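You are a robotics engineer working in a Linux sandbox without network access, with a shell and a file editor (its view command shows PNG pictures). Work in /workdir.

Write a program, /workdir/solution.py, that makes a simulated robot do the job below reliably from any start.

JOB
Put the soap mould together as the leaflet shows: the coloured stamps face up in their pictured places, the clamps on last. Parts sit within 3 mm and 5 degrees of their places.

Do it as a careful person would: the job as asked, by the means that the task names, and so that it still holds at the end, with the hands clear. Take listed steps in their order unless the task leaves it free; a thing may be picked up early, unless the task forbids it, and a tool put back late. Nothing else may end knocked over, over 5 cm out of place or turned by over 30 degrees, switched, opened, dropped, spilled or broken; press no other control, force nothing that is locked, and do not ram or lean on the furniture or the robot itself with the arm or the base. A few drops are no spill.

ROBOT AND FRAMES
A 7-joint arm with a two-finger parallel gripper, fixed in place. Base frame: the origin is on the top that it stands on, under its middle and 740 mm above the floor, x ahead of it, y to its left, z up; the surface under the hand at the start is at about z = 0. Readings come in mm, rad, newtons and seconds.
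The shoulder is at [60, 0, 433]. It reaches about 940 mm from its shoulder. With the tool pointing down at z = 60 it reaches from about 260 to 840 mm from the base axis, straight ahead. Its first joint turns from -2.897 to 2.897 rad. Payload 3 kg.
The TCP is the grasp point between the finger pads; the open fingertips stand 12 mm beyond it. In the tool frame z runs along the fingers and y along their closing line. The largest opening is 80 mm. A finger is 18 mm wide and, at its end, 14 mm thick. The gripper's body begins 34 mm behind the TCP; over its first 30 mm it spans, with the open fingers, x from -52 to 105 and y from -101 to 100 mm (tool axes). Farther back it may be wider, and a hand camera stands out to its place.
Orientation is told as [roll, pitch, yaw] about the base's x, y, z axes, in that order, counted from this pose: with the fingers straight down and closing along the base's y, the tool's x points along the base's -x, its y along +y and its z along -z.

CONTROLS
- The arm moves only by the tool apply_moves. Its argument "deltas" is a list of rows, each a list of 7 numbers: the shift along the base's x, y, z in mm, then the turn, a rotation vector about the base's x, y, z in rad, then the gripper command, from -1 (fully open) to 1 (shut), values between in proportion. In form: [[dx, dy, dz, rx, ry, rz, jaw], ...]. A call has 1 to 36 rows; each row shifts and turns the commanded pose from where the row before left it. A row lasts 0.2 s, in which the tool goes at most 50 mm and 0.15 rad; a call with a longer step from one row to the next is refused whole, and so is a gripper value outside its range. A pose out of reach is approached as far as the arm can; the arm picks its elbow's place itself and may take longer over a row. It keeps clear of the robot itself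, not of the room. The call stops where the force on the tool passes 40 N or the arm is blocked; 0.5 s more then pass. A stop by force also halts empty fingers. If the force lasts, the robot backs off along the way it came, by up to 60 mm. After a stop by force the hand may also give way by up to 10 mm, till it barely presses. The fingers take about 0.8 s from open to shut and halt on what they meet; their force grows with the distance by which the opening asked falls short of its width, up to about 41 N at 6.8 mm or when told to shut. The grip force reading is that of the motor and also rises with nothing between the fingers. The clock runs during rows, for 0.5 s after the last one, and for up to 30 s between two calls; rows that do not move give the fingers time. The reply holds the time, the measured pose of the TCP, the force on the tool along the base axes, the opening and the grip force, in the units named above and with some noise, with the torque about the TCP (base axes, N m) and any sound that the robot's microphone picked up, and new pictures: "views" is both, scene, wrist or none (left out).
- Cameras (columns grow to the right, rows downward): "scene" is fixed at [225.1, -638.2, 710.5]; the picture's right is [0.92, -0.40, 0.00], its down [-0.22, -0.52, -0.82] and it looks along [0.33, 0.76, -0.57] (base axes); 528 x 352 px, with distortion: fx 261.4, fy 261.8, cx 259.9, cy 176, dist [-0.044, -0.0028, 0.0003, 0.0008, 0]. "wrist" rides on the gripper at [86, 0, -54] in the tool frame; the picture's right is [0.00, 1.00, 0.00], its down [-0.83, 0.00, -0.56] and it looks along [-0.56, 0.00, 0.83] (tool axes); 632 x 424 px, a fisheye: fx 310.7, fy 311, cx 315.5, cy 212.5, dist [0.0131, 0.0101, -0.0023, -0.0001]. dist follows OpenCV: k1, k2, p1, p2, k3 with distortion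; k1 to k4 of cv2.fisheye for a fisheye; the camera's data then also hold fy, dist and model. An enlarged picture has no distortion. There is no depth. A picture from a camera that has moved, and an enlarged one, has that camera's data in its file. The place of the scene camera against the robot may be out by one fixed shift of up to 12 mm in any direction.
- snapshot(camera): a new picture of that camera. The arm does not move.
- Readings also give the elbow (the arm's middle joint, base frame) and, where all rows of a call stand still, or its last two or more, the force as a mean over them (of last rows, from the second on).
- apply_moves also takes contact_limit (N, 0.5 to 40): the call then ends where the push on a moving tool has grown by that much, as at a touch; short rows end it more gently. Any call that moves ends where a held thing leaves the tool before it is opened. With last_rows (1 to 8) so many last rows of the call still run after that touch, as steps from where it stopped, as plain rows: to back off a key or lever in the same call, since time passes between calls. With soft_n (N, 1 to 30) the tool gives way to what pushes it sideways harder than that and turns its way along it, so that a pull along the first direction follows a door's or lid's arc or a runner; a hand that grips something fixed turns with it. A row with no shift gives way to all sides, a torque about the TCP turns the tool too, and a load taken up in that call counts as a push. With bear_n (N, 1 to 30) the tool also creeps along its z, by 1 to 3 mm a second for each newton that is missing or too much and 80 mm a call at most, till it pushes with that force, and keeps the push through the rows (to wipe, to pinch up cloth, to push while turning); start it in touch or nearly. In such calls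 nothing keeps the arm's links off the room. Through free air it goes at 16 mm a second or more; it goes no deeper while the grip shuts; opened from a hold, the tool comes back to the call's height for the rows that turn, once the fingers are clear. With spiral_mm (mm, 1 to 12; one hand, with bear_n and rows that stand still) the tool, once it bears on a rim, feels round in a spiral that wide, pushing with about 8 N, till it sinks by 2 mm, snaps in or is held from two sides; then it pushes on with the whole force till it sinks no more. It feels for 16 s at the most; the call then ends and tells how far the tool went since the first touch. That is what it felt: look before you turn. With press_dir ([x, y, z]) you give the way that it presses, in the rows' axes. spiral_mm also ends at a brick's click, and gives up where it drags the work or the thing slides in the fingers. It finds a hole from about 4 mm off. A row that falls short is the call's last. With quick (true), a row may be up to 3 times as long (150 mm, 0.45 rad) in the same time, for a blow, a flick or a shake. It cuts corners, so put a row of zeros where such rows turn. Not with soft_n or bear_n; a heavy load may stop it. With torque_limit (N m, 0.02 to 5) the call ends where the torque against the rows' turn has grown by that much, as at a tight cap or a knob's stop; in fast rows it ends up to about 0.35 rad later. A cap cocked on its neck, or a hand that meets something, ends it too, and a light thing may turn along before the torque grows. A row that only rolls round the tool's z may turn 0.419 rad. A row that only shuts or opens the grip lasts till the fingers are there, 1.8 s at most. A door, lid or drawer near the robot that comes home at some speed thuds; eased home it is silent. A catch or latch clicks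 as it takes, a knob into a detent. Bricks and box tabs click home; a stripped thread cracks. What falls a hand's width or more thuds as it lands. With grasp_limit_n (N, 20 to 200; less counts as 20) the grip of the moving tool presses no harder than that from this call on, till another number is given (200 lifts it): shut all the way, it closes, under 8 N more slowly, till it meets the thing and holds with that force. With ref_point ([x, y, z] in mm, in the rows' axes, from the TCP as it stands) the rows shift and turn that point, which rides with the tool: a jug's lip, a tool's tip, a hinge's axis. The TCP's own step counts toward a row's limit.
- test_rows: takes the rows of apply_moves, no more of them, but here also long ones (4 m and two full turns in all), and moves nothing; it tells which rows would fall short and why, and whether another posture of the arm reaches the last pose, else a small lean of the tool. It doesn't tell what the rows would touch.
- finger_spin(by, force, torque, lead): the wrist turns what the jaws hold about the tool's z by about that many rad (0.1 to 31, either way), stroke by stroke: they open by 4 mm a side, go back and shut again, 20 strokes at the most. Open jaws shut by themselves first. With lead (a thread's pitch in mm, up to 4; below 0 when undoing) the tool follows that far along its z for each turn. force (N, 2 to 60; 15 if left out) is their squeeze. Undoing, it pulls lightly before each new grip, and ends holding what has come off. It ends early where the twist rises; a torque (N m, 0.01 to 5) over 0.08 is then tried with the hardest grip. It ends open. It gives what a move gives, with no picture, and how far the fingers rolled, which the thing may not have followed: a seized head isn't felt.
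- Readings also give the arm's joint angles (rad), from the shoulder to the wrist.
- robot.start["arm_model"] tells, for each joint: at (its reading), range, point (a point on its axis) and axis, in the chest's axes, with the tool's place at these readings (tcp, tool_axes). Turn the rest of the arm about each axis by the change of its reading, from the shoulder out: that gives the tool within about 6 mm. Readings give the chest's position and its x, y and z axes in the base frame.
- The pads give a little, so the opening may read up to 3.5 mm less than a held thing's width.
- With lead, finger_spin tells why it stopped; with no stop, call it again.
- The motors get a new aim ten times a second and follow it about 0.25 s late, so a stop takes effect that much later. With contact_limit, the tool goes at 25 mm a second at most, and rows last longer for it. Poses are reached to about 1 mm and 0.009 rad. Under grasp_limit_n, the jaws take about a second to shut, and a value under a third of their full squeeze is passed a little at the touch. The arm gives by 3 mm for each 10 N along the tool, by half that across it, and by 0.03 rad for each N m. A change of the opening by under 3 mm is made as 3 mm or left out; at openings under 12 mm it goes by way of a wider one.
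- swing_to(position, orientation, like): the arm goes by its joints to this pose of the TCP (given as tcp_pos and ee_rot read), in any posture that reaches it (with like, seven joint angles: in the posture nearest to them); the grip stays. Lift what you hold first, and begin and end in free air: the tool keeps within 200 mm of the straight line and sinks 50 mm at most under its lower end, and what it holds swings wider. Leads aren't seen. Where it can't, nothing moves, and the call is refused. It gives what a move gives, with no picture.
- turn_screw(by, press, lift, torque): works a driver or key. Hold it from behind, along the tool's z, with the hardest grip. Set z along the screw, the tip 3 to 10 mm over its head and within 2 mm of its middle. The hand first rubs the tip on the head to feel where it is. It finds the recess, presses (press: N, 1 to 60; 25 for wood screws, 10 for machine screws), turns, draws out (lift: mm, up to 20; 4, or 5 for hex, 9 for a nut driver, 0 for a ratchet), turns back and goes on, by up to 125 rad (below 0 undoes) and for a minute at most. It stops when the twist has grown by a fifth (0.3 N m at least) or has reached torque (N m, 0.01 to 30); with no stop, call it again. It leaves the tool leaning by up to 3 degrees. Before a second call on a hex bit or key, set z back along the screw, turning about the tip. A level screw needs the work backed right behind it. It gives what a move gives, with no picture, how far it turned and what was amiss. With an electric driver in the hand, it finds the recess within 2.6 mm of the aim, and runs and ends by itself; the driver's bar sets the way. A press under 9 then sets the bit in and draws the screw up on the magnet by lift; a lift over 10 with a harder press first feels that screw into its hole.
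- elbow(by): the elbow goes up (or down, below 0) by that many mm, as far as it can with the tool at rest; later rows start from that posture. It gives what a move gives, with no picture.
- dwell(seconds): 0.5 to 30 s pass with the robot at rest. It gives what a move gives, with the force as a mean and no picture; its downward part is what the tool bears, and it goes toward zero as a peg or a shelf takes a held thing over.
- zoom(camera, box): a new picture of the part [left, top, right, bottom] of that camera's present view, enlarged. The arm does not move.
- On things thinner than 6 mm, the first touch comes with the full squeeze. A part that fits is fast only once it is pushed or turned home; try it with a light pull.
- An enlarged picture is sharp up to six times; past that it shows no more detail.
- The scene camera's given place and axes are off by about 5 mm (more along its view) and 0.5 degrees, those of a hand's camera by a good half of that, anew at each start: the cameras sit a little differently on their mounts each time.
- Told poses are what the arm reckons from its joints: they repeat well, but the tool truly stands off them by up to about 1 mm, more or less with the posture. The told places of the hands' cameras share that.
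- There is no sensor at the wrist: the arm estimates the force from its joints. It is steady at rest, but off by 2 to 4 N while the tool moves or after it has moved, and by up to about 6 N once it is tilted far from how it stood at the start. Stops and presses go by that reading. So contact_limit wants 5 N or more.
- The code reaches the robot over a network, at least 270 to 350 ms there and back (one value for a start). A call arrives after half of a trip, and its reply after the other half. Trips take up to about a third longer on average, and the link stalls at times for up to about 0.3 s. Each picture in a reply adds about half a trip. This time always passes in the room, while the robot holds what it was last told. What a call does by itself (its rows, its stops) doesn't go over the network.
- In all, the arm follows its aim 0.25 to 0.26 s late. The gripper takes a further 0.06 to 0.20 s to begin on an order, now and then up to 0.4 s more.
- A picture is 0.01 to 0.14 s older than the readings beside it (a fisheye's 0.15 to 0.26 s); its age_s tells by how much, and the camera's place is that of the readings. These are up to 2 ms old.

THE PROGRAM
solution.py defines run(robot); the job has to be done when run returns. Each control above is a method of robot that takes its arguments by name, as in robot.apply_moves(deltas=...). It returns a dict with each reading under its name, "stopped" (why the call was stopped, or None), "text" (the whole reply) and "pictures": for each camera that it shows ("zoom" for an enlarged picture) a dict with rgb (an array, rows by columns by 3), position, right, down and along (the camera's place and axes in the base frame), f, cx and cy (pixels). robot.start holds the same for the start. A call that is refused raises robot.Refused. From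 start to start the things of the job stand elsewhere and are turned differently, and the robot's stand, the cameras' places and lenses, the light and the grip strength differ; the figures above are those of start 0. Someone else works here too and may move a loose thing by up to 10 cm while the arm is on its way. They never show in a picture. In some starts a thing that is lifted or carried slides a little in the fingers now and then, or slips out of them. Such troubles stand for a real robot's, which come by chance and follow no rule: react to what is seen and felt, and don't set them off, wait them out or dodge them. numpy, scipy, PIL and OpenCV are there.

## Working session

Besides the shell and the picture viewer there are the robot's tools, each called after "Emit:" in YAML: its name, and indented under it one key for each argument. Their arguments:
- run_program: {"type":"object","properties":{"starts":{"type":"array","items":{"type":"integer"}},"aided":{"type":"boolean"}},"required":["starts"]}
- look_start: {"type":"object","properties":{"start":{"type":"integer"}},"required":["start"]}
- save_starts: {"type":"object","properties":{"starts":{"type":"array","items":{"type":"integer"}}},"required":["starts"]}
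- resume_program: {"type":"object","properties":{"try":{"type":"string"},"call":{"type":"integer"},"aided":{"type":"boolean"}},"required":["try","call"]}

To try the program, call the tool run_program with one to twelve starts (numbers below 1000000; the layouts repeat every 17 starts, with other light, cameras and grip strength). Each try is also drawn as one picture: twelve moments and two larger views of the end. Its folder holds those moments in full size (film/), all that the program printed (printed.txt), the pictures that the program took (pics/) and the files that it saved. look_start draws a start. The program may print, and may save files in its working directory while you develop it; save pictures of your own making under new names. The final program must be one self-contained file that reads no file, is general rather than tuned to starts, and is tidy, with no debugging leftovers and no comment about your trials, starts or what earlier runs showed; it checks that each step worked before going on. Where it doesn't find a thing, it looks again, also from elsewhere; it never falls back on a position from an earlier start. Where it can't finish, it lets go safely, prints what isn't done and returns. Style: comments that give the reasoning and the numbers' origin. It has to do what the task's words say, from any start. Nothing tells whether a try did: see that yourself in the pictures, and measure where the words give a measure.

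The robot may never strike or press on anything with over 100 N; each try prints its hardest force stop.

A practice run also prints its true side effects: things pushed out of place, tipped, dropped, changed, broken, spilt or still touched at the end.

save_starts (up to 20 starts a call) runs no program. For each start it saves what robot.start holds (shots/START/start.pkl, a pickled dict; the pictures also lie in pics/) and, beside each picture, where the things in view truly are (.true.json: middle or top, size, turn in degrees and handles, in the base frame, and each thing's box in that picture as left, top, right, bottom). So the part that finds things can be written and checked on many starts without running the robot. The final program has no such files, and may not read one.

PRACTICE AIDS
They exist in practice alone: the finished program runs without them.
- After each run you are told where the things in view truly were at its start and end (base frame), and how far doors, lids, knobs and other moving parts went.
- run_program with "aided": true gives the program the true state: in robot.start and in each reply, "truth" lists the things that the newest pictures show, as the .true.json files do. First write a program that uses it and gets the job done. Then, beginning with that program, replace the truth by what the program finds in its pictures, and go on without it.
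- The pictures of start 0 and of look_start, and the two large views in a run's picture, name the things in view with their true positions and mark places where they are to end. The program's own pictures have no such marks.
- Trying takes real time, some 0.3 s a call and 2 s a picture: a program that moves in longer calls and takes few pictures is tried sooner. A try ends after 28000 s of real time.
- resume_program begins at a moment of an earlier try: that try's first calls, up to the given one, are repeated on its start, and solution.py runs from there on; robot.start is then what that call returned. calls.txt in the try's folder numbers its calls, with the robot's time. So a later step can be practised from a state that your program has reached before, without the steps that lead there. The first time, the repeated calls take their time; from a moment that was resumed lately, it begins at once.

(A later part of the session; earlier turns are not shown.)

```bash
cd /workdir && cat src/60_parts.py | sed -n 1,400p
```

```text
# ---------------------------------------------------------------- finding, taking and seating parts

# The tries at a rim: mm of circling, and mm aside along and across the part in case the pictures mislead.
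# Circles of 1.3 mm find a groove from 2 mm off; wider ones press too hard on its walls.
TRIES = ((.8, 0, 0), (1.3, 0, 0), (1.3, 1.5, 0), (1.3, -1.5, 0), (1.3, 0, 1.3), (1.3, 0, -1.3))
SLOT_TRIES = TRIES[:2] + tuple((1.3, 0, across) for across in (1.3, -1.3, 2.8, -2.8))      # a rest's slots are open at both ends
PECK = 7.5             # mm under a rim at which a picture tells whether a part has passed it
SEATED = .55           # a seated part shows about 0.8 of its edges, an empty seat under 0.4 of them
TRUE_SEAT = 2.8        # mm that a seated part's corners may seem to be off; the job allows 3
ATTEMPTS = 16          # at one place; a part that lies badly needs up to four, and every slip one more
BUMPS = 4              # at one place; to go on bumping into what no picture shows would only do harm
UPRIGHT = [np.eye(3)]
ON_END = [turn(1, -math.pi / 2), turn(1, math.pi / 2)]


def astray(part, target):
    """How far the part's furthest corner is from where it belongs."""
    corners = part.shape.corners()
    return np.linalg.norm(apply(part.pose, corners) - apply(target.pose, corners), axis=1).max()


def ways_up(part):
    """The six level ways that a part may lie, the most like its present one first."""
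    return sorted((turn(0, flip) @ way for way in WAYS_UP for flip in (0, math.pi)), key=lambda way: -way[2] @ part.pose[2, :3])


class Assembler(Hand):
    def __init__(self, robot):
        super().__init__(robot)
        self.base = Thing('base', np.eye(4))
        self.steps = leaflet_steps(self.base)
        self.places = [place for step in self.steps for place in step]
        self.misses = 0                  # how often in a row a part was looked for in vain

    # ------------------------------------------------------------ finding

    def survey(self):
        """Looks over the table from two rings of poses, 400 mm up, and learns how the camera sits."""
        arm, room, views = self.arm, self.room, []
        room.things = []
        self.check(arm.move(shifted(arm.aim, [0, 0, max(0, 400 - arm.aim[2, 3])]), step=40))
        for radius, pitch, bearings in ((360, 38, (85, 50, 17, -17, -50, -85)), (530, 16, (-60, -25, 10, 45, 78))):
            for bearing in bearings:
                tool = tool_pose(from_polar(radius, bearing * DEG, 400), bearing * DEG, pitch * DEG)
                self.travel(tool, arm.model.solve(tool))
                views.append(self.look())
        self.camera.table = table_colour(views)
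        room.find_table(views)
        room.scan(views, SHOULDER, 1050, FAMILIES[:2])
        if not room.all('base'):
            self.search('base')
        base = self.base
        base.pose = room.all('base')[0].pose
        corners = apply(base.pose, base.shape.corners())
        close = [self.look_at(apply(base.pose, .7 * base.shape.corners()), 290, [twist]) for twist in (-90, 0, 90, 180)]
        room.things = room.without(*room.all('base'))
        agreed = calibrate(base, close + [sketch.view for sketch in best_sketches(corners, room.sketch(views), 3)], room.things)
        LOG(f'cal {agreed:.2f}', base.pose[:3, 3], TW(np.eye(4), self.camera.offset))
        if agreed < .5:
            raise Trouble('the views of the base disagree')
        room.things = [base]
        DUMP('survey', self, *views, *close)
        room.scan(views + close, SHOULDER, 1050)
        self.clues = [(kind, None, rest.pose[:3, 3]) for kind in REST_OF for rest in room.all(REST_OF[kind])]
        LOG('  lacks', [colour or kinds[0] for kinds, colour in FAMILIES if room.lacks(kinds, colour)])

    def examine(self, points, height, slant=0):
        """Looks at the points from two sides, and brings the room up to date round them.  Returns the views.

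        The first look is from straight above, unless a slant (mm) is asked.  After a miss, the looks are from elsewhere.
        """
        views, tall = [], max(0, np.ptp(points[:, 2]) - 80)      # what stands tall shows best from beside
        for twist, aside in ((0, max(slant, 50 * (self.misses > 0))), (90, 70)):
            twist += 37 * self.misses
            with contextlib.suppress(Trouble):
                views.append(self.look_at(points, height, (twist, twist - 180), aside + tall))
        if views:
            DUMP('examine', self, *views)
            for thing in self.room.review(views):
                LOG('  gone', thing.name, thing.pose[:3, 3])
                self.forget(thing)
            self.room.scan(views, points.mean(0), 430, focus=90)
        return views

    def look_round(self, spot):
        self.examine(np.array([[x, y, 0] for x in (-90, 90) for y in (-90, 90)]) + [*spot[:2], 10], 270)

    def follow_clues(self):
        """Looks for what was lost from sight even before it is needed, since the hand has to keep off it."""
        clues, self.clues = self.clues, []
        for kind, colour, spot in clues:
            if self.room.lacks([kind], colour):
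                self.look_round(spot)

    def search(self, kind, colour=None):
        """Looks for such a thing at its rest, and then all over the table, beginning where one was last seen."""
        room = self.room
        first = [thing.pose[:3, 3] for thing in room.forgotten if (thing.kind, thing.colour) == (kind, colour)][-1:]
        first += [rest.pose[:3, 3] for rest in room.all(REST_OF.get(kind))]
        spots = [from_polar(radius, bearing * DEG, 0) for radius, step in ((260, 55), (490, 31), (720, 22))
                 for bearing in range(-110, 111, step)]
        spots.sort(key=lambda spot: np.linalg.norm(spot - (first or [SHOULDER])[0]))
        for spot in first + [spot for spot in spots if inside(room.outline, spot) > 40]:
            self.look_round(spot)
            if room.loose(kind, colour):
                return
        self.misses += 1
        raise Trouble(f'no {colour or kind} is to be seen')

    def inspect(self, part):
        """Finds the part anew from close by, and returns it as it then appears."""
        room = self.room
        self.forget(part)
        on_edge = part.kind == 'stamp' and abs(part.pose[2, 2]) < .6          # from above it then shows next to nothing
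        views = self.examine(apply(part.pose, part.shape.corners(12)), 220, 70 * on_edge)
        seen = min(room.loose(part.kind, part.colour), default=None,
                   key=lambda thing: np.linalg.norm(thing.pose[:3, 3] - part.pose[:3, 3]))
        if not seen or np.linalg.norm(seen.pose[:3, 3] - part.pose[:3, 3]) > 40:
            self.misses += 1
            raise Trouble(f'the {part.name} is not where it was')
        self.misses = 0
        seen.pose = shifted(seen.pose, [0, 0, max(0, seen.shape.size.min() / 2 - seen.pose[2, 3])])
        if seen.kind == 'stamp':
            turn_like(seen, part)                # on edge, its motif cannot be read
            if abs(seen.pose[2, 2]) > .6:
                close = self.enlarge(views[-1], apply(seen.pose, seen.shape.corners()))
                refine(seen, views + [close], room.without(seen), (2, 1))
                turn_to_motif(seen, close)
        LOG(f'  inspect {seen.score:.2f}', seen.pose[:3, 3], 'up', seen.pose[2, :3], TW(part.pose, seen.pose))
        TRUE(self, seen)
        return seen

    # ------------------------------------------------------------ taking

    def borrow(self, part, targets_for):
        """Takes up a part before its turn, if it can be brought to one of its targets.  Returns the plan, or None."""
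        plan = self.planner.plan(part, targets_for(part))
        if plan:
            part = self.inspect(part)
            plan = self.planner.plan(part, targets_for(part))
        if plan:
            LOG('  borrow', part.name, f'{plan.cost:.1f}', plan.grip.tool[:3, 3], plan.target.pose[:3, 3], *plan.target.stroke)
            self.pick(plan)
        return plan

    def sweep(self, thing, shifts):
        """Pushes a thing by one of the (cost, shift), with a plank for a blade: that reaches under the robot's plate.

        Returns whether there was room to do so.
        """
        planks = [part for kind in ('end', 'clamp', 'side') for part in self.room.loose(kind) if abs(part.pose[2, 2]) > .98]
        plans = (self.borrow(plank, lambda blade: self.planner.strokes(blade, thing, shifts)) for plank in planks)
        target = next((plan.target for plan in plans if plan), None)
        if not target:
            return False
        self.bring(target)
        way, entry = self.way, target.pose @ inverse(self.held.local)
        start, end = (shifted(entry, shift) for shift in target.stroke)
        # The hand leaves by the way that it came, from wherever it may be stopped.
        for stop, back in ((entry, []), (start, [entry]), (end, [start, entry])):
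            self.way = Way([entry] * 2 + back + way.poses[1:], way.joints)
            stopped = self.arm.move(stop, step=5, contact_limit=PUSH)
            LOG('  stroke', self.arm.pose[:3, 3], self.arm.reply['ft_force'], stopped)
            self.check(stopped)
        push = target.stroke[1] - target.stroke[0]
        thing.pose = shifted(thing.pose, push - BLADE_GAP * unit(push))
        self.put_away()
        return True

    def shove(self, thing, shifts):
        """Pushes a thing by one of the (cost, shift) with the shut fingers.  Returns whether there was room to do so."""
        arm = self.arm
        way, end = self.planner.shove(thing, shifts) or (None, None)
        if way:
            start = way.poses[0]
            LOG('  shove', thing.name, start[:3, 3], end[:3, 3], start[:3, 2])
            self.travel(way.poses[-1], way.joints)
            arm.set_opening(0)
            self.descend(way)
            self.check(arm.move(start, step=3, contact_limit=TOUCH))
            arm.move(end, step=5, contact_limit=PUSH)
            push = arm.pose[:3, 3] - start[:3, 3]
            LOG('  pushed', push, arm.reply['ft_force'], arm.reply['stopped'])
            thing.pose = shifted(thing.pose, (push - BLADE_GAP * unit(push)) * [1, 1, 0])
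            arm.move(start, step=5, contact_limit=PUSH)
        return bool(way)

    def clear_round(self, thing):
        """Moves away the nearest loose part that can be moved."""
        parts = [part for part in self.room.without(thing) if part.kind in RIMS and not part.carrier
                 and part.shape.size[1] > THIN and part.hull.gap(thing.hull, 200) < 200]
        for part in sorted(parts, key=lambda part: part.hull.gap(thing.hull, 200)):
            plan = self.borrow(part, lambda part: self.planner.free_spots(part, [ways_up(part)[0]], thing.pose[:3, 3]))
            if plan:
                return self.put(plan.target)
        raise Trouble(f'the {thing.name} cannot be reached')

    def free_slot(self):
        """Moves a short divider to a slot further out, since a plank can be stood on end only near by.  Returns whether it did."""
        def further_out(part):
            return [spot for spot in self.planner.resting_places(part, UPRIGHT)
                    if polar(spot.pose[:3, 3])[0] > polar(part.pose[:3, 3])[0] + 100]

        plans = (self.borrow(part, further_out) for part in self.room.loose('short divider') if abs(part.pose[2, 2]) > .98)
        target = next((plan.target for plan in plans if plan), None)
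        if target:
            self.put(target)
        return bool(target)

    def unblock(self, part):
        """Makes room for the hand round a part that it cannot take where it lies."""
        if part.kind == 'long divider' and abs(part.pose[2, 1]) > .9 and self.free_slot():
            return
        planner, stamp, shifts = self.planner, part.kind == 'stamp', []
        now, away = planner.openness(part, np.zeros(3)), planner.resting_places(part, ways_up(part)[:1])
        # A plank goes straight only along its own axes, and it is enough if one of its ends comes free.
        for shift in planner.slides(part, (30, 60, 90, 130, 180, 230), 10 if stamp else 90):
            freed = not stamp and self.leading_on(part, [Target(shifted(part.pose, shift))], away)
            gain = planner.openness(part, shift) - now + 15 * bool(freed)
            if gain > 10:
                shifts.append((np.linalg.norm(shift) / 60 - gain / 8, shift))
        lying = lowest(part.hull) < 3 and highest(part.hull) < 60
        if not lying or not (stamp and self.sweep(part, shifts) or self.shove(part, shifts)):
            self.clear_round(part)

    def make_room(self):
        """Slides the base out if the mould would meet the robot's plate, by less than the 50 mm that count as out of place."""
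        def gap(shift):
            return min(SHAPES[place.kind].hull.at(shifted(base.pose @ place.seats[0], shift)).gap(UNDER_PLATE) for place in self.places)

        base, home = self.base, self.base.pose
        for _ in range(5):
            if gap(np.zeros(3)) > 3:
                return
            with self.attempt('making room'):
                self.put_away()
                self.follow_clues()
                shifts = [(-gap(shift) / 3, shift) for shift in self.planner.slides(base, range(10, 41, 10), 90)
                          if gap(shift) > 5 and np.linalg.norm(base.pose[:3, 3] + shift - home[:3, 3]) < 42]
                if not self.sweep(base, shifts):
                    self.clear_round(base)
            self.find_base()

    def pick(self, plan):
        arm, part, grip = self.arm, plan.part, plan.grip
        arm.opening = plan.opening
        self.travel(plan.fetch.poses[-1], plan.fetch.joints)
        self.descend(plan.fetch)
        before, view = part.pose, self.look()
        DUMP('near', self, view)
        # From straight above, a wide search may take one edge for another; so it is the last resort.
        for reaches in ((1.6, 1), (5, 2.5, 1.2)):
            score = refine(part, [view], self.room.without(part), reaches)
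            LOG(f'  near {score:.2f}', TW(before, part.pose))
            if score > SURE:
                break
            part.pose = before
        else:
            raise Trouble(f'the {part.name} is not under the hand')
        tool = part.pose @ grip.tool
        tool[2, 3] += max(0, .6 - lowest(finger_boxes(arm.opening).at(tool)))
        self.settle_on(shifted(tool, [0, 0, min(grip.bite + 8, arm.aim[2, 3] - tool[2, 3])]))
        stopped = arm.move(tool, step=3, contact_limit=TOUCH + 3)
        if stopped and arm.pose[2, 3] - tool[2, 3] > 2:
            raise Trouble(f'the fingers met something on the way to the {part.name}: {stopped}')
        self.grasp(plan)

    def grasp(self, plan):
        arm, part, grip = self.arm, plan.part, plan.grip
        arm.set_opening(0)
        LOG('  width', arm.width)
        # The pads give, so the opening reads up to 3.5 mm under the part's width.
        if not -min(3.6, grip.width / 2) < arm.width - grip.width < 1.5:
            arm.set_opening(plan.opening)
            raise Trouble(f'the fingers missed the {part.name}')
        self.held, self.grip, self.held_at = part, grip, arm.pose[:3, 3]
        part.ride(arm)

    # ------------------------------------------------------------ measuring

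    def measure_held(self, view, doubt=False):
        """Finds the part in the fingers, where it may have slid or turned between the pads.

        Only its edges count, since its colour is lost in the hand's shadow.
        """
        held, others = self.held, self.room.without(self.held)
        across = abs(held.local[1, :3]) > .7

        def trial(shift, sink, pivot, reach):
            thing = Thing(held.kind, self.arm.pose @ pose((shift, 0, sink), turn(1, pivot * DEG)) @ held.local, held.colour)
            unknown = Unknown(thing, 'local', np.r_[np.where(across, .7, reach * .6), np.where(across, reach / 100, .008)])
            probes = fit([thing], [view], [unknown], others, [r for r in (5, 2, 1) if r <= reach])
            return agreement(thing, probes), thing

        DUMP('held', self, view)
        score, best = trial(0, 0, 0, 2)
        LOG(f'  held {score:.2f}', TW(held.pose, best.pose))
        if doubt or score < .72:
            # Another hold has to be possible, and the further it is from the last, the better it has to explain the picture.
            for shift, sink, pivot in itertools.product((0, -7, 7, -15, 15), (0, 6), (0, -8, 8, -20, 20)):
                other, thing = trial(shift, sink, pivot, 5)
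                change = twist_between(held.pose, thing.pose)
                other -= .03 + .007 * np.linalg.norm(change[:3]) + .2 * np.linalg.norm(change[3:])
                if other > score and lowest(thing.hull) > -3 and thing.boxes.gap(boxes_of(others), 0) > -3:
                    score, best = other, thing
            LOG(f'  held again {score:.2f}', TW(held.pose, best.pose))
        held.pose = best.pose
        TRUE(self, held)
        return score

    def measure(self, holder, view, reaches):
        """Fits the base (or a rest) and all that is seated on it to one picture, and returns each one's agreement."""
        filled = [place for place in self.places if place.part and place.holder is holder]
        seated = [place.part for place in filled]
        unknowns = [Unknown(holder, 'local', [reaches[0] / 2, reaches[0] / 2, .7, .002, .002, reaches[0] / 400])]
        unknowns[0].prior = pose([*holder.pose[:2, 3], holder.shape.size[2] / 2], turn(2, yaw_of(holder.pose)))
        for place in filled:
            place.part.local = place.tried.seat
            unknowns.append(Unknown(place.part, 'local', [.3, .3, .15, .004, .001, .003]))
        probes = fit([holder] + seated, [view], unknowns, self.room.without(holder, *seated), reaches)
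        SAVE(view, probes)
        return {thing: agreement(thing, probes) for thing in [holder] + seated}

    def locate(self, holder, view):
        """Whether the view shows the holder about where it was.  A poor fit may have taken a groove for an edge, and is tried from beside."""
        before, best = holder.pose, (.42, holder.pose)
        for x, y in ((0, 0), (0, 6), (0, -6), (6, 0), (-6, 0)):
            holder.pose = nudged(before, [x, y, 0, 0, 0, 0])
            scores = [score for score in self.measure(holder, view, (6, 3, 1.5)).values() if score] or [0]
            best = max(best, ((scores[0] + np.mean(scores)) / 2, holder.pose), key=lambda trial: trial[0])
            if best[0] > .55:
                break
        holder.pose = best[1]
        LOG(f'  locate {best[0]:.2f}', x, y, TW(before, holder.pose))
        return best[1] is not before

    def find_base(self):
        room, base = self.room, self.base
        views = [self.look_at(apply(base.pose, base.shape.corners()), 380, twists) for twists in ((0, 180), (90, -90))]
        things = room.things
        room.things = [thing for thing in things if thing is not base and thing.carrier is not base]
        room.scan(views, base.pose[:3, 3], 300, FAMILIES[1:2])
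        LOG('  found base', room.all('base') and TW(base.pose, room.all('base')[0].pose))
        found = (room.all('base') + [base])[0].pose
        # If its label is hidden, the base may seem turned about the mould's middle; a push does not turn it so far.
        base.pose = found if found[:3, 0] @ base.pose[:3, 0] > 0 else found @ pose((0, 2 * MOULD_Y, 0), turn(2, math.pi))
        room.things = things
        for view in views:
            self.locate(base, view)

    @staticmethod
    def misfit(part, target):
        """How far the part's lower corners stand above, and beside, where they belong."""
        meant = apply(target.pose, part.shape.corners())
        off = (apply(part.pose, part.shape.corners()) - meant)[meant[:, 2] < target.pose[2, 3]]
        return off[:, 2].max(), np.linalg.norm(off[:, :2], axis=1).max()

    # ------------------------------------------------------------ putting

    def way_to(self, target, slacks=(1.5, 0)):
        """The way by which the held part is brought to the target, to be let go higher by one of the slacks; or None."""
        obstacles = self.planner.obstacles(self.held)
        return next(filter(None, (self.planner.bring(self.held, self.grip, target, obstacles, slack) for slack in slacks)), None)

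    def bring(self, target):
        """Carries the held part down to just over the target, checking both on the way."""
        part, slacks = self.held, (1.5, 0) if target.place or target.stroke else (5, 1.5, 0)
        way = self.way_to(target, slacks)
        if not way:
            raise Trouble(f'the {part.name} cannot be brought there in this grip')
        self.travel(way.poses[-1], way.joints)
        view = self.look()
        if self.measure_held(view) < .45 and target.place:
            raise Trouble(f'the {part.name} has shifted in the fingers')
        self.grip = Grip(inverse(part.local), self.grip.width, self.grip.bite)
        if target.place and not self.locate(target.place.holder, view):
            self.find_base()
            raise Trouble(f'the {target.place.holder.name} is not where it was')
        way = self.way_to(target, slacks)
        if not way:
            raise Trouble(f'the {part.name} has slid too far in the fingers')
        self.descend(way)

    def lower(self, tool):
        """Goes down till the held part stands on the table, which it should do at this pose.

        If the fingertips would get there about as soon, they stay 4 mm up and the part drops the rest.
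        """
        tips = lowest(finger_boxes(self.arm.width).at(tool))
        if not self.arm.move(shifted(tool, [0, 0, 4 - tips if tips < 4 else 3]), step=2.5, contact_limit=TOUCH) and tips >= 4:
            self.feel_down(shifted(tool, [0, 0, -10]))
        self.check()

    def insert(self, target, sway, along, across):
        """One try at lowering the held part past the rims of its place.  Where it catches, it is lifted again."""
        part, place, arm = self.held, target.place, self.arm

        def tool(height, along=0, across=0):
```

```bash
cd /workdir && cat src/60_parts.py | sed -n 400,720p; cat runs/069_start172/printed.txt | head -30; ls runs/069_start172/pics | grep png | tr '\n' ' '
```

```text
        def tool(height, along=0, across=0):
            return shifted(nudged(target.pose, [along, across, 0, 0, 0, 0]) @ inverse(part.local), [0, 0, height])

        def lies_under(height, doubt=False):
            view = self.look()
            self.measure_held(view, doubt)
            self.measure(place.holder, view, (3, 1.5, .9))
            above, beside = self.misfit(part, target)
            LOG(f'  try {sway, along, across} above {above:.1f}/{height:.1f} beside {beside:.1f}', TW(target.pose, part.pose), arm.reply['stopped'] and 'stop', arm.reply['ft_force'])
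            return above < height and beside < 3

        self.settle_on(tool(place.rims[0] + HOVER))
        lies_under(np.inf, doubt=sway > TRIES[0][0])
        if np.linalg.norm(twist_between(self.grip.tool, inverse(part.local))[3:]) > 7 * DEG:
            raise Trouble(f'the {part.name} has turned in the fingers')
        self.settle_on(tool(place.rims[0] + 4))
        for rim in place.rims:
            end = max(rim - PECK, place.drop)
            if not arm.move(tool(rim + 1.5), step=2.5, contact_limit=TOUCH):
                self.feel_down(tool(end, along, across), sway, part.shape.size[0] / 2)
            self.check()
            if not lies_under(max((rim + end) / 2, 1.8)):
                break
        else:
            if end == place.drop:
                return True
            arm.move(tool(place.drop), step=2.5, contact_limit=TOUCH)
            self.check()
            if lies_under(place.drop + 4):
                return True
        self.check(arm.move(shifted(arm.aim, [0, 0, max(2, tool(place.rims[0] + 3)[2, 3] - arm.aim[2, 3])]), step=8))
        return False

    def let_go(self):
        part = self.held
        part.ride(None)
        self.held, part.free = None, True
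        self.arm.set_opening(self.grip.width + 2 * ROOM_TO_LEAVE)

    def put(self, target):
        """Brings the held part to the target and opens the fingers there."""
        part = self.held
        self.bring(target)
        if target.place:
            target.place.tried = target
            if not any(self.insert(target, *manner) for manner in (TRIES if target.place.holder is self.base else SLOT_TRIES)):
                target.place.tried = None
                target.place.balks += 1
                raise Trouble(f'the {part.name} does not go in')
        else:
            self.lower(target.pose @ inverse(part.local))
        self.let_go()
        part.pose = pose([*part.pose[:2, 3], target.pose[2, 3]], target.pose[:3, :3])

    def seat(self, target):
        """Puts the held part into its place in the mould, and makes sure that it sits there."""
        part, place = self.held, target.place
        try:
            self.put(target)
        finally:
            # What slips out right over its place may fall into it.
            if not self.held and np.linalg.norm((part.pose - target.pose)[:2, 3]) < 20:
                place.tried = target
        self.check(self.arm.move(shifted(self.arm.aim, [0, 0, self.way.poses[1][2, 3] - self.arm.aim[2, 3]]), step=9))
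        view = self.look()
        DUMP('confirm', self, view)
        self.measure(self.base, view, (4, 2, 1))
        score, seen = self.sighting(target, [view])
        if score > SEATED and astray(seen, target) < TRUE_SEAT:
            self.room.things = self.room.without(part)
            self.count_in(seen, target)
        self.withdraw()
        if not place.part:
            raise Trouble(f'the {place.name} does not sit in its place')

    def first_handy(self, targets):
        """One of the targets to which the held part can be brought."""
        return next((target for target in self.room.random.permutation(targets) if self.way_to(target)), None)

    def regrip(self, spot, place):
        """Stands the held divider on the table and takes it anew, as suits the place, without letting it fall over.

        That also levels it, and tells how deep it is in the fingers, which pictures of so thin a thing hardly do.
        """
        part, arm = self.held, self.arm
        self.put(spot)
        plan = self.planner.plan(part, targets_in(place), closing=self.grip.tool[:3, 1])
        if not plan:
            self.grasp(Plan(part, self.grip, arm.opening, spot, self.way, 0))
            raise Trouble(f'the {part.name} cannot be taken better')
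        tool = part.pose @ plan.grip.tool
        # The hand rights itself early on its way along the divider, so that it clears the divider's top.
        arm.move(pose(.7 * arm.aim[:3, 3] + .3 * tool[:3, 3], tool[:3, :3]), tool, step=4, contact_limit=TOUCH)
        self.way = plan.fetch
        self.grasp(plan)
        return plan

    # ------------------------------------------------------------ checking

    def sighting(self, target, views):
        """How well the views show a part at the target, and that part.  A plank may also lean or hang there."""
        place = target.place
        hull = SHAPES[place.kind].hull.at(target.pose)
        foot = pose([*target.pose[:2, 3], lowest(hull)], target.pose[:3, :3])
        others = self.room.without(place.part, *self.room.parts_in(hull))

        def trial(lean, lift, sigma):
            frame = shifted(foot @ pose(rotation=turn(0, lean * DEG)) @ inverse(foot) @ target.pose, [0, 0, lift])
            part = Thing(place.kind, frame, place.colour, free=True)
            return agreement(part, fit([part], views, [Unknown(part, 'local', sigma)], others, (2, 1))), part

        best = trial(0, 0, [.4, .4, .4, .012, .003, .004])         # the sigmas of a part within its play
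        if place.kind == 'stamp':
            # An empty pocket has much the same edges as a stamp, but not its colour.
            best = best[0] * min(1, 2 * own_colour(best[1], views, boxes_of(others))), best[1]
        elif best[0] < .8:
            for lean, lift in ((4, 0), (-4, 0), (8, 0), (-8, 0), (0, 4), (0, 8), (0, 12), (0, 16)):
                score, part = trial(lean, lift, [.5, 1, 1.5, .03, .015, .004])
                if score - .08 > best[0] and part.pose[2, 3] > target.pose[2, 3] - 1:
                    best = score - .08, part
        LOG(f'  sight {place.name} {best[0]:.2f} {astray(best[1], target):.1f}', TW(target.pose, best[1].pose) if astray(best[1], target) > 2 else '')
        return best

    def count_in(self, part, target):
        part.ride(self.base)
        self.room.things = self.room.without(part) + [part]
        target.place.part, target.place.tried = part, target

    def audit(self):
        """Looks into the mould.  What leans or hangs is righted, and what is not there counts as missing."""
        base, room, views, askew = self.base, self.room, [], []
        # From two opposite corners the height of every plank shows.  The hand can turn to one such pair at least.
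        corner = (math.degrees(yaw_of(base.pose) - polar(base.pose[:3, 3])[1]) + 135) % 90 - 90
        for twist in (corner, corner + 180):
            views.append(self.look_at(apply(base.pose, .75 * base.shape.corners() + [0, 0, 20]), 240, [twist], 80))
            if not self.locate(base, views[-1]):
                self.find_base()
                raise Trouble('the base is not where it was')
        DUMP('audit', self, *views)
        mould = [base] + [place.part for place in self.places if place.part]
        fit(mould, views, [Unknown(view, 'error', [.7, .7, .7, .002, .002, .002]) for view in views], room.without(*mould), (2, 1))
        # Between the dividers the stamps lie in deep shade, and nothing can move them any more.
        walled = any(place.part for place in self.places if place.kind == 'long divider')
        for place in [place for place in self.places if place.tried and not (walled and place.kind == 'stamp')]:
            target = place.tried
            score, part = self.sighting(target, views)
            # It takes more to doubt a part that was seen in its place before.
            if score < (LEAST_EDGES if place.part else SURE):
                if place.part:
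                    self.forget(place.part)
                place.part = place.tried = None
                continue
            room.things = room.without(place.part, *room.parts_in(part.hull)) + [part]
            place.part = None
            if astray(part, target) < TRUE_SEAT:
                self.count_in(part, target)
            else:
                askew.append((part, target))
        for part, target in askew:
            self.right(part, target)

    def right(self, part, target):
        """Takes hold of a part that is askew in its place, and eases it home without lifting it."""
        place = target.place
        place.nudges += 1
        plan = place.nudges <= 3 and self.planner.plan(part, [target])
        if not plan:
            # It is then taken out and put in afresh, unless later parts are built on it.
            if not any(later.part for later in self.places[self.places.index(place):] if later.kind != place.kind):
                place.tried = None
            return
        LOG('  right', part.name, plan.grip.tool[:3, 3], plan.grip.bite)
        self.pick(plan)
        self.arm.move(target.pose @ inverse(part.local), step=2, contact_limit=TOUCH + 3)
        self.check()
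        self.let_go()
        self.withdraw()

    # ------------------------------------------------------------ one place

    def choose(self, place, refused):
        """Finds a loose part for the place from close by; of two, one that has fallen on the mould, or else the handier."""
        if not self.room.loose(place.kind, place.colour):
            self.search(place.kind, place.colour)
        parts = self.room.loose(place.kind, place.colour)
        mould = boxes_of(thing for thing in self.room.things if self.base in (thing, thing.carrier))
        parts = [part for part in parts if part.hull.gap(mould) < 3] or parts
        if len(parts) > 1:
            plans = [self.planner.plan(part, targets_in(place), refused) for part in parts]
            parts = [parts[np.argmin([plan.cost if plan else np.inf for plan in plans])]]
        return self.inspect(parts[0])

    def leading_on(self, part, spots, targets, refused=(), dearest=np.inf):
        """Those spots from which the part could be taken on to one of the targets, by a grip that costs less than the dearest."""
        frame, good = part.pose, []
        for spot in spots:
            part.pose = spot.pose
            onward = self.planner.plan(part, targets, refused)
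            if onward and onward.grip.cost < dearest:
                spot.cost += onward.cost
                good.append(spot)
        part.pose = frame
        return good

    def plan_for(self, part, place, refused):
        """A plan that seats the part, or else brings it to where a better grip can be had; or None."""
        planner = self.planner
        plan = planner.plan(part, targets_in(place), refused)
        if plan and (plan.grip.cost < 2 or place.eased):
            return plan
        upright = self.leading_on(part, planner.free_spots(part, UPRIGHT), targets_in(place), refused, plan.grip.cost - 1 if plan else np.inf)
        # No one grip brings a plank from its flat side to its edge: it is first stood on its end.
        # Where the hand has no room to lean for that, the plank is carried into the open as it lies.
        stood = planner.resting_places(part, ON_END)
        elsewhere = [spot for spot in planner.resting_places(part, ways_up(part)[:1])
                     if np.linalg.norm(spot.pose[:3, 3] - part.pose[:3, 3]) > 100]
        return (planner.plan(part, upright, refused) or plan
                or planner.plan(part, self.leading_on(part, stood, upright, refused), refused)
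                or planner.plan(part, elsewhere, refused)
                or planner.plan(part, [] if on_end(part.pose) else stood, refused))

    def advance(self, place, refused):
        """Seats a part in the place, or else moves one to where it can be taken better."""
        self.withdraw()
        # After two balks the part may be upside down, or the mould askew, so both are looked at afresh.
        afresh = place.balks > 1 and self.held and self.first_handy(self.planner.resting_places(self.held, UPRIGHT))
        if self.held and self.grip.width < THIN and not afresh:
            spot = self.first_handy(self.planner.free_spots(self.held, UPRIGHT))
            if spot:
                return self.seat(self.regrip(spot, place).target)
        self.put_away()
        # After a try, a part may be in the place after all; the search by colour would miss wood on wood.
        if place.tried or afresh:
            place.balks = 0
            return self.audit()
        self.follow_clues()
        part = self.choose(place, refused)
        target = min(targets_in(place), key=lambda target: astray(part, target))
        if astray(part, target) < TRUE_SEAT:
            return self.count_in(part, target)
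        plan = self.plan_for(part, place, refused)
        if not plan:
            return self.unblock(part)
        LOG(f'  plan {plan.cost:.1f}', 'seat' if plan.target.place is place else 'aside', plan.grip.tool[:3, 3], f'lean {np.degrees(np.arccos(-(part.pose @ plan.grip.tool)[2, 2])):.0f} bite', plan.grip.bite)
        refused.append(plan.grip)
        self.pick(plan)
        if plan.target.place is place:
            self.seat(plan.target)
        elif plan.grip.width < THIN and not plan.target.place:
            self.seat(self.regrip(plan.target, place).target)
        else:
            self.put(plan.target)
            refused.clear()
            place.eased = plan.target.pose[2, 2] > .5

    def put_away(self):
        """Frees the hand: what it holds is put where it will stay, as nearly as can be the way up it is."""
        self.withdraw()
        if self.held:
            targets = (self.first_handy(self.planner.resting_places(self.held, [way])) for way in ways_up(self.held))
            target = next(filter(None, targets), None)
            if not target:
                raise Trouble(f'there is nowhere to put the {self.held.name}')
            self.put(target)
            self.withdraw()
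        self.arm.set_opening(FULL_OPENING)

    def release(self):
        """Ends with the hand empty and clear of everything."""
        for _ in range(3):
            with self.attempt('freeing the hand'):
                return self.put_away()
        # What cannot be put away is set down where it is.
        arm = self.arm
        if self.held:
            arm.move(shifted(arm.aim, [0, 0, -lowest(self.body().at(arm.pose))]), step=2.5, contact_limit=TOUCH)
            self.let_go()
        arm.move(shifted(arm.aim, [0, 0, max(0, TRAVEL_Z - arm.aim[2, 3])]), step=9, contact_limit=2 * TOUCH)

    @contextlib.contextmanager
    def attempt(self, what):
        """Reports a step that fails, so that it can be tried again.  A picture that shows nothing of use leaves a fit without data."""
        try:
            yield
        except (Trouble, self.robot.Refused, ValueError, IndexError) as trouble:
            LOG(__import__('traceback').format_exc()) if isinstance(trouble, (ValueError, IndexError)) and not isinstance(trouble, self.robot.Refused) else 0
            print(f'{what}: {trouble}')

    def fill(self, place):
        refused, bumps = [], len(self.room.unseen)
        for _ in range(ATTEMPTS):
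            if not place.part and len(self.room.unseen) - bumps < BUMPS:
                with self.attempt(place.name):
                    self.advance(place, refused)
        return place.part

    def prepare(self):
        for _ in range(3):
            with self.attempt('survey'):
                self.survey()
                self.make_room()
                return True
        return False

    def work_through(self, due):
        """Fills the places, then looks the whole mould over and does again what is amiss.  Returns whether all is well."""
        for _ in range(4):
            for place in due:
                place.part or LOG(place.name, f"t={self.arm.reply['t']:.0f}")
                if not self.fill(place):
                    return False
            with self.attempt('looking the mould over'):
                self.audit()
                if all(place.part for place in due):
                    return True
        return False

    def assemble(self):
        """Follows the leaflet, step by step.  Returns whether the mould is together."""
        return self.prepare() and all(self.work_through(self.places[:self.places.index(step[-1]) + 1]) for step in self.steps)
orange stamp: the orange stamp slipped out
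The mould is together.
000_scene.png 000_wrist.png 003_wrist.png 006_wrist.png 008_wrist.png 011_wrist.png 013_wrist.png 016_wrist.png 018_wrist.png 021_wrist.png 023_wrist.png 026_wrist.png 028_wrist.png 031_wrist.png 033_wrist.png 036_wrist.png 038_wrist.png 044_wrist.png 046_wrist.png 047_zoom.png 052_wrist.png 061_wrist.png 065_wrist.png 070_wrist.png 073_wrist.png 078_wrist.png 080_wrist.png 081_zoom.png 086_wrist.png 094_wrist.png 105_wrist.png 107_wrist.png 110_wrist.png 112_wrist.png 113_zoom.png 117_wrist.png 127_wrist.png 129_wrist.png 131_wrist.png 134_wrist.png 135_zoom.png 138_wrist.png 146_wrist.png 150_wrist.png 154_wrist.png 158_wrist.png 162_wrist.png 164_wrist.png 165_zoom.png 169_wrist.png 177_wrist.png 187_wrist.png 189_wrist.png 190_zoom.png 194_wrist.png 201_wrist.png 205_wrist.png 209_wrist.png 212_wrist.png 215_wrist.png 218_wrist.png 221_wrist.png 223_wrist.png 224_zoom.png 228_wrist.png 235_wrist.png 239_wrist.png 243_wrist.png 246_wrist.png 250_wrist.png 252_wrist.png 253_zoom.png 257_wrist.png 264_wrist.png 268_wrist.png 272_wrist.png 275_wrist.png 279_wrist.png 281_wrist.png 282_zoom.png 286_wrist.png 293_wrist.png 296_wrist.png 301_wrist.png 304_wrist.png 307_wrist.png 309_wrist.png 313_wrist.png 315_wrist.png 318_wrist.png 325_wrist.png 329_wrist.png 333_wrist.png 336_wrist.png 340_wrist.png 342_wrist.png 346_wrist.png 353_wrist.png 356_wrist.png 360_wrist.png 363_wrist.png 367_wrist.png 369_wrist.png 373_wrist.png 375_wrist.png 378_wrist.png 387_wrist.png 390_wrist.png 394_wrist.png 396_wrist.png 399_wrist.png 404_wrist.png 406_wrist.png 409_wrist.png 416_wrist.png 419_wrist.png 423_wrist.png 426_wrist.png 429_wrist.png 432_wrist.png 434_wrist.png 437_wrist.png 439_wrist.png 442_wrist.png 450_wrist.png 453_wrist.png 457_wrist.png 459_wrist.png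 462_wrist.png 465_wrist.png 467_wrist.png 471_wrist.png 473_wrist.png 476_wrist.png 483_wrist.png 486_wrist.png 490_wrist.png 494_wrist.png 496_wrist.png 499_wrist.png 503_wrist.png 505_wrist.png 508_wrist.png 515_wrist.png 518_wrist.png 523_wrist.png 526_wrist.png 528_wrist.png 531_wrist.png 534_wrist.png 536_wrist.png 539_wrist.png 541_wrist.png 545_wrist.png 552_wrist.png 555_wrist.png 559_wrist.png 562_wrist.png 565_wrist.png 569_wrist.png 571_wrist.png 575_wrist.png 582_wrist.png 585_wrist.png 589_wrist.png 592_wrist.png 595_wrist.png 598_wrist.png 601_wrist.png 
```

```bash
cd /workdir && cat tmp/mont.py | head -20; P=runs/069_start172/pics; python3 tmp/mont.py tmp/z172.png 4 330 $P/*zoom.png; cat tmp/dev.py | head -60; cat src/50_work.py
```

```text
import cv2,numpy as np,sys,glob
# usage: mont.py out cols size [r] files...
out,cols,size=sys.argv[1],int(sys.argv[2]),int(sys.argv[3]); fs=sys.argv[4:]
rot=fs[0]=='r'
if rot: fs=fs[1:]
ims=[]
for f in fs:
    a=cv2.imread(f)
    if rot: a=a[::-1,::-1]
    s=size/max(a.shape[:2]); a=cv2.resize(a,None,fx=s,fy=s,interpolation=cv2.INTER_AREA if s<1 else cv2.INTER_CUBIC)
    a=a.copy(); cv2.putText(a,f.split('/')[-1][:-4],(3,14),0,.5,(0,0,255),1)
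    ims.append(a)
H=max(a.shape[0] for a in ims); W=max(a.shape[1] for a in ims)
ims=[cv2.copyMakeBorder(a,0,H-a.shape[0],0,W-a.shape[1],0) for a in ims]
while len(ims)%cols: ims.append(ims[0]*0)
cv2.imwrite(out,np.vstack([np.hstack(ims[i:i+cols]) for i in range(0,len(ims),cols)]))
import glob,json,sys,time,pickle,os
exec(compile(''.join(open(f).read() for f in sorted(glob.glob('/workdir/src/*.py'))),'/workdir/tmp/all.py','exec'))
open('/workdir/tmp/all.py','w').write(''.join(open(f).read() for f in sorted(glob.glob('/workdir/src/*.py'))))
print=_print; LOG=print
np.set_printoptions(precision=2,suppress=True,linewidth=170)
def loadpic(path):
    path=path.replace('.png','')
    d=json.load(open(path+'.json')); d={k:(np.array(v) if isinstance(v,list) else v) for k,v in d.items()}
    d['rgb']=cv2.imread(path+'.png')[...,::-1].copy(); return d
def draw(view,probes,k=1):
    im=cv2.resize(view.rgb,None,fx=k,fy=k,interpolation=cv2.INTER_CUBIC)
    for p in probes:
        if p.view is view:
            for q,a in zip(view.project(apply(p.thing.pose,p.points)),p.agreed):
                cv2.circle(im,tuple(int(round(((x+.5)*k-.5)*8)) for x in q),8,(0,255,0) if a>.25 else (255,0,0),-1,cv2.LINE_AA,3)
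    return im
def savemont(ims,cols,path='/workdir/tmp/a.png'):
    H=max(a.shape[0] for a in ims); W=max(a.shape[1] for a in ims)
    ims=[cv2.copyMakeBorder(a,0,H-a.shape[0],0,W-a.shape[1],0) for a in ims]
    while len(ims)%cols: ims.append(ims[0]*0)
    cv2.imwrite(path,np.vstack([np.hstack(ims[i:i+cols]) for i in range(0,len(ims),cols)])[...,::-1])
def show(T): return f'{T[:3,3]} rpy {np.degrees(Rotation.from_matrix(T[:3,:3]).as_euler("xyz"))}'
CT=pose([86,0,-54],np.array([[0,1,0],[-.8272,0,-.5619],[-.5619,0,.8272]]).T)
def mkview(f,cam,w=80):
    v=View(loadpic(f),cam); v.screen=(finger_boxes(w).grown(2)+HAND_BODY).at(v.told@inverse(CT)); return v
def dims(things,views,U,others=(),reach=1.8,pix=False):
    "joint linear solve for plane offsets (symmetric in x)"
    probes=[]
    for t in things:
        bl=boxes_of(o for o in (*things,*others) if o is not t)
        probes+=[p for p in (EdgeProbe(t,v,bl,reach) for v in views) if p.count]
    idx={id(u.owner):6*n for n,u in enumerate(U)}; N=6*len(U); keys={}; ent=[]; r0=0; rows=[]
    for p in probes:
        w=apply(p.thing.pose,p.points); b=np.zeros((p.count,N)); v=p.view
        for o,f,s in((p.thing,p.thing.pose,1),(v.camera,v.frame,-1),(v,v.told@v.error,-1)):
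            if id(o) in idx: b[:,idx[id(o)]:idx[id(o)]+6]=s*p.jacobian(f,w)
        rows.append(b); sl=p.slope@p.thing.pose[:3,:3]; E=p.thing.shape.edge_ends[p.edge]
        for i in range(p.count):
            for k in range(3):
                if E[i,0,k]==E[i,1,k]:
                    c=E[i,0,k]; sg=np.sign(c) if k==0 else 1
                    ent.append((r0+i,keys.setdefault((p.thing.kind,'xyz'[k],round(c*sg,2)),len(keys)),sl[i,k]*sg))
            if pix and v.lens.get('model'):
                for k in range(2): ent.append((r0+i,keys.setdefault(('pix','uv'[k],0),len(keys)),p.normal[i,k]))
        r0+=p.count
    J=np.zeros((r0,N+len(keys))); J[:,:N]=np.concatenate(rows)
    for r,c,v in ent: J[r,N+c]+=v
    off,st=(np.concatenate(x) for x in zip(*(p.peaks() for p in probes)))
    sc=np.concatenate([p.scale for p in probes]); sh=np.concatenate([p.share for p in probes]); nz=np.hypot(.35,.12*sc)
    K=np.r_[np.concatenate([u.sigma for u in U])**-2.,np.ones(len(keys))*2]; x=np.zeros(J.shape[1])
    dr=np.r_[np.concatenate([twist_between(u.prior,u.value) for u in U]),np.zeros(len(keys))]
    for g in np.geomspace(reach/1.5,.15,15):
        bel=st*np.exp(-.5*((off-(J@x)[:,None])/np.hypot(g*sc,nz)[:,None])**2); b=bel.argmax(1)[:,None]
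        w=np.take_along_axis(bel,b,1)[:,0]*sh/nz**2; tg=np.take_along_axis(off,b,1)[:,0]
        x=np.linalg.solve(J.T@(w[:,None]*J)+np.diag(K),J.T@(w*tg)-K*dr)
    last=None
    for k in sorted(keys):
        if k[:2]!=last: print('\n',*k[:2],end=': '); last=k[:2]
        print(f'{k[2]}>{k[2]+x[N+keys[k]]:.2f}',end=' ')
    print()


# ---------------------------------------------------------------- the hand and its eye

TOUCH = 9.0            # N: above the force reading's own wander, and too little to harm anything
PUSH = 20.0            # N: twice what the base weighs
SINK = .3              # mm a row while feeling for a touch
HOVER = 7.0            # mm between a held part and its seat's rim while both are measured
SURE = .45             # the least share of its edges that a part shows from close by


class Trouble(Exception):
    """A step did not work out; the part is tried afresh."""


class Hand:
    """Looks, travels and keeps track of what the fingers hold."""

    def __init__(self, robot):
        self.robot, self.arm = robot, Arm(robot)
        self.camera, self.room = Camera(), Room()
        mount = inverse(self.arm.pose) @ View(robot.start['pictures']['wrist'], self.camera).told
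        self.planner = Planner(self.arm.model, self.room, mount)
        self.held, self.grip = None, None
        self.way = None                  # the way out, while the hand is down among the things
        self.clues = []                  # (kind, colour, where to look) for things that were lost from sight
        self.held_at = None              # where the held part was last known to be in the fingers

    def _view(self, picture):
        # The fingers are drawn a little large, but not towards each other, where a held part's edges are.
        return View(picture, self.camera, (finger_boxes(self.arm.width + 7).grown(2) + HAND_BODY).at(self.arm.pose))

    def look(self):
        return self._view(NOTE(self.robot.snapshot(camera='wrist'))['pictures']['wrist'])

    def enlarge(self, view, points):
        """An enlarged picture of the part of the view that holds these points, by six times at most."""
        height, width = view.rgb.shape[:2]
        pixels = view.project(points)
        half = np.clip(np.ptp(pixels, axis=0).max() / 2 + 14, width / 12, height / 2 - 1)
        middle = np.clip((pixels.min(0) + pixels.max(0)) / 2, half, np.array([width, height]) - half)
        box = [int(value) for value in (*(middle - half), *(middle + half))]
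        return self._view(self.robot.zoom(camera='wrist', box=box)['pictures']['zoom'])

    def look_at(self, points, height, twists=(0, 180, 90, -90), aside=0):
        vantage = self.planner.vantage(points, height, twists, aside)
        if not vantage:
            raise Trouble('no place to look from')
        self.travel(*vantage)
        return self.look()

    def body(self):
        hand = hand_boxes(self.arm.width)
        return hand + self.held.shape.hull.at(self.held.local) if self.held else hand

    def travel(self, target, joints):
        """Swings to a pose in free air: directly, or else by way of higher ones."""
        arm = self.arm

        def aloft(tool):
            radius, bearing = polar(tool[:3, 3])
            high = pose(from_polar(np.clip(radius, 400, 600), bearing, 420), tool[:3, :3])
            return high, arm.model.solve(high)

        self.withdraw()
        obstacles = self.planner.obstacles_aloft(self.held)
        # The robot refuses a long swing out of a cramped or flipped posture, but takes it in short parts.
        # Those keep to the way that was checked, so they need less room.
        for stride, floor, margin in ((7, 95, 12), (.5, 95, 12), (.5, 20, 5)):
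            here, there = aloft(arm.pose), aloft(target)
            halfway = aloft(arm.model.forward((arm.joints + joints) / 2)[0])
            for via in ([], [halfway], [there], [here], [here, halfway, there]):
                stops = via + [(target, joints)]
                postures = [arm.joints] + [posture for _, posture in stops]
                if all(posture is not None for posture in postures) and all(
                        self.planner.swing_is_clear(a, b, self.body(), obstacles, floor, margin) for a, b in zip(postures, postures[1:])):
                    with contextlib.suppress(self.robot.Refused):
                        for stop in stops:
                            self.check(arm.swing(*stop, stride))
                        return
                    LOG('  refused', stride, arm.joints, stop[1], arm.pose[:3, 3], stop[0][:3, 3])
            up = shifted(arm.aim, [0, 0, max(0, 300 - arm.aim[2, 3])])
            out = pose([*aloft(up)[0][:2, 3], up[2, 3]], up[:3, :3])
            for path in ([up, out], [out]):
                steps = [step for a, b in zip([arm.aim] + path, path) for step in between(a, b, 20)]
                if all(self.body().at(step).gap(obstacles, 6) > 5 for step in steps):
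                    arm.move(*path)
                    self.check()
                    break
        raise Trouble('no clear way')

    def check(self, stopped=None):
        """Raises the trouble, if the last move was stopped or has lost what the fingers held."""
        part, here = self.held, self.arm.pose[:3, 3]
        if part and self.arm.width < self.grip.width - min(4, self.grip.width / 2):
            self.held = None
            self.forget(part)
            if np.linalg.norm((here - self.held_at)[:2]) > 150:
                self.clues += [(part.kind, part.colour, spot) for spot in (self.held_at, (self.held_at + here) / 2)]
            self.arm.set_opening(self.grip.width + 2 * ROOM_TO_LEAVE)
            raise Trouble(f'the {part.name} slipped out')
        self.held_at = here
        if stopped:
            raise Trouble(stopped)

    def forget(self, part):
        self.clues.append((part.kind, part.colour, part.pose[:3, 3]))
        part.ride(None)
        self.room.things, self.room.forgotten = self.room.without(part), self.room.forgotten[-5:] + [part]

    def descend(self, way):
        """Comes down a way from free air to its last corner, ready to stop at anything unforeseen."""
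        self.way = way
        stopped = self.arm.move(*way.poses[:0:-1], step=14, contact_limit=PUSH)
        if stopped:
            self.room.unseen += Boxes(self.arm.pose[:3, 3], np.eye(3), [30, 30, 100])
        self.check(stopped)

    def withdraw(self):
        """Goes straight up from wherever the hand is, and on along the way out."""
        way, self.way = self.way, None
        if way:
            rise = way.poses[1][2, 3] - self.arm.aim[2, 3]
            if rise > 1:
                self.check(self.arm.move(shifted(self.arm.aim, [0, 0, rise]), step=9))
            self.check(self.arm.move(*[stop for stop in way.poses[2:] if stop[2, 3] > self.arm.aim[2, 3] - 8]))

    def settle_on(self, target):
        """The arm ignores turns under half a degree, so it comes to the pose from a wider turn and from above."""
        aside = pose(target[:3, 3] + [0, 0, 4], turn(2, 1.5 * DEG) @ target[:3, :3])
        self.check(self.arm.move(aside, aside, target, target, step=12))

    def feel_down(self, tool, sway=.65, lever=np.inf):
        """Sinks slowly to the pose, circling about it, till something bears.  Returns why it was stopped, or None.

        The arm ignores steps under 1 mm: only with a step sideways does it sink by less, and so touch softly.
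        Wider circles, and turns that move the end of a lever as much, find a groove that is not quite where it was seen.
        """
        heights = np.arange(self.arm.aim[2, 3] - tool[2, 3], 0, -SINK)
        angles = np.arange(len(heights)) * 2 * math.asin(min(.6 / sway, .9))
        circles = [pose(tool[:3, 3] + [sway * math.cos(angle), sway * math.sin(angle), height],
                        turn(2, sway / lever * math.sin(.6 * angle)) @ tool[:3, :3]) for angle, height in zip(angles, heights)]
        stopped = self.arm.follow(circles + [tool], contact_limit=TOUCH)
        self.check()
        return stopped
```

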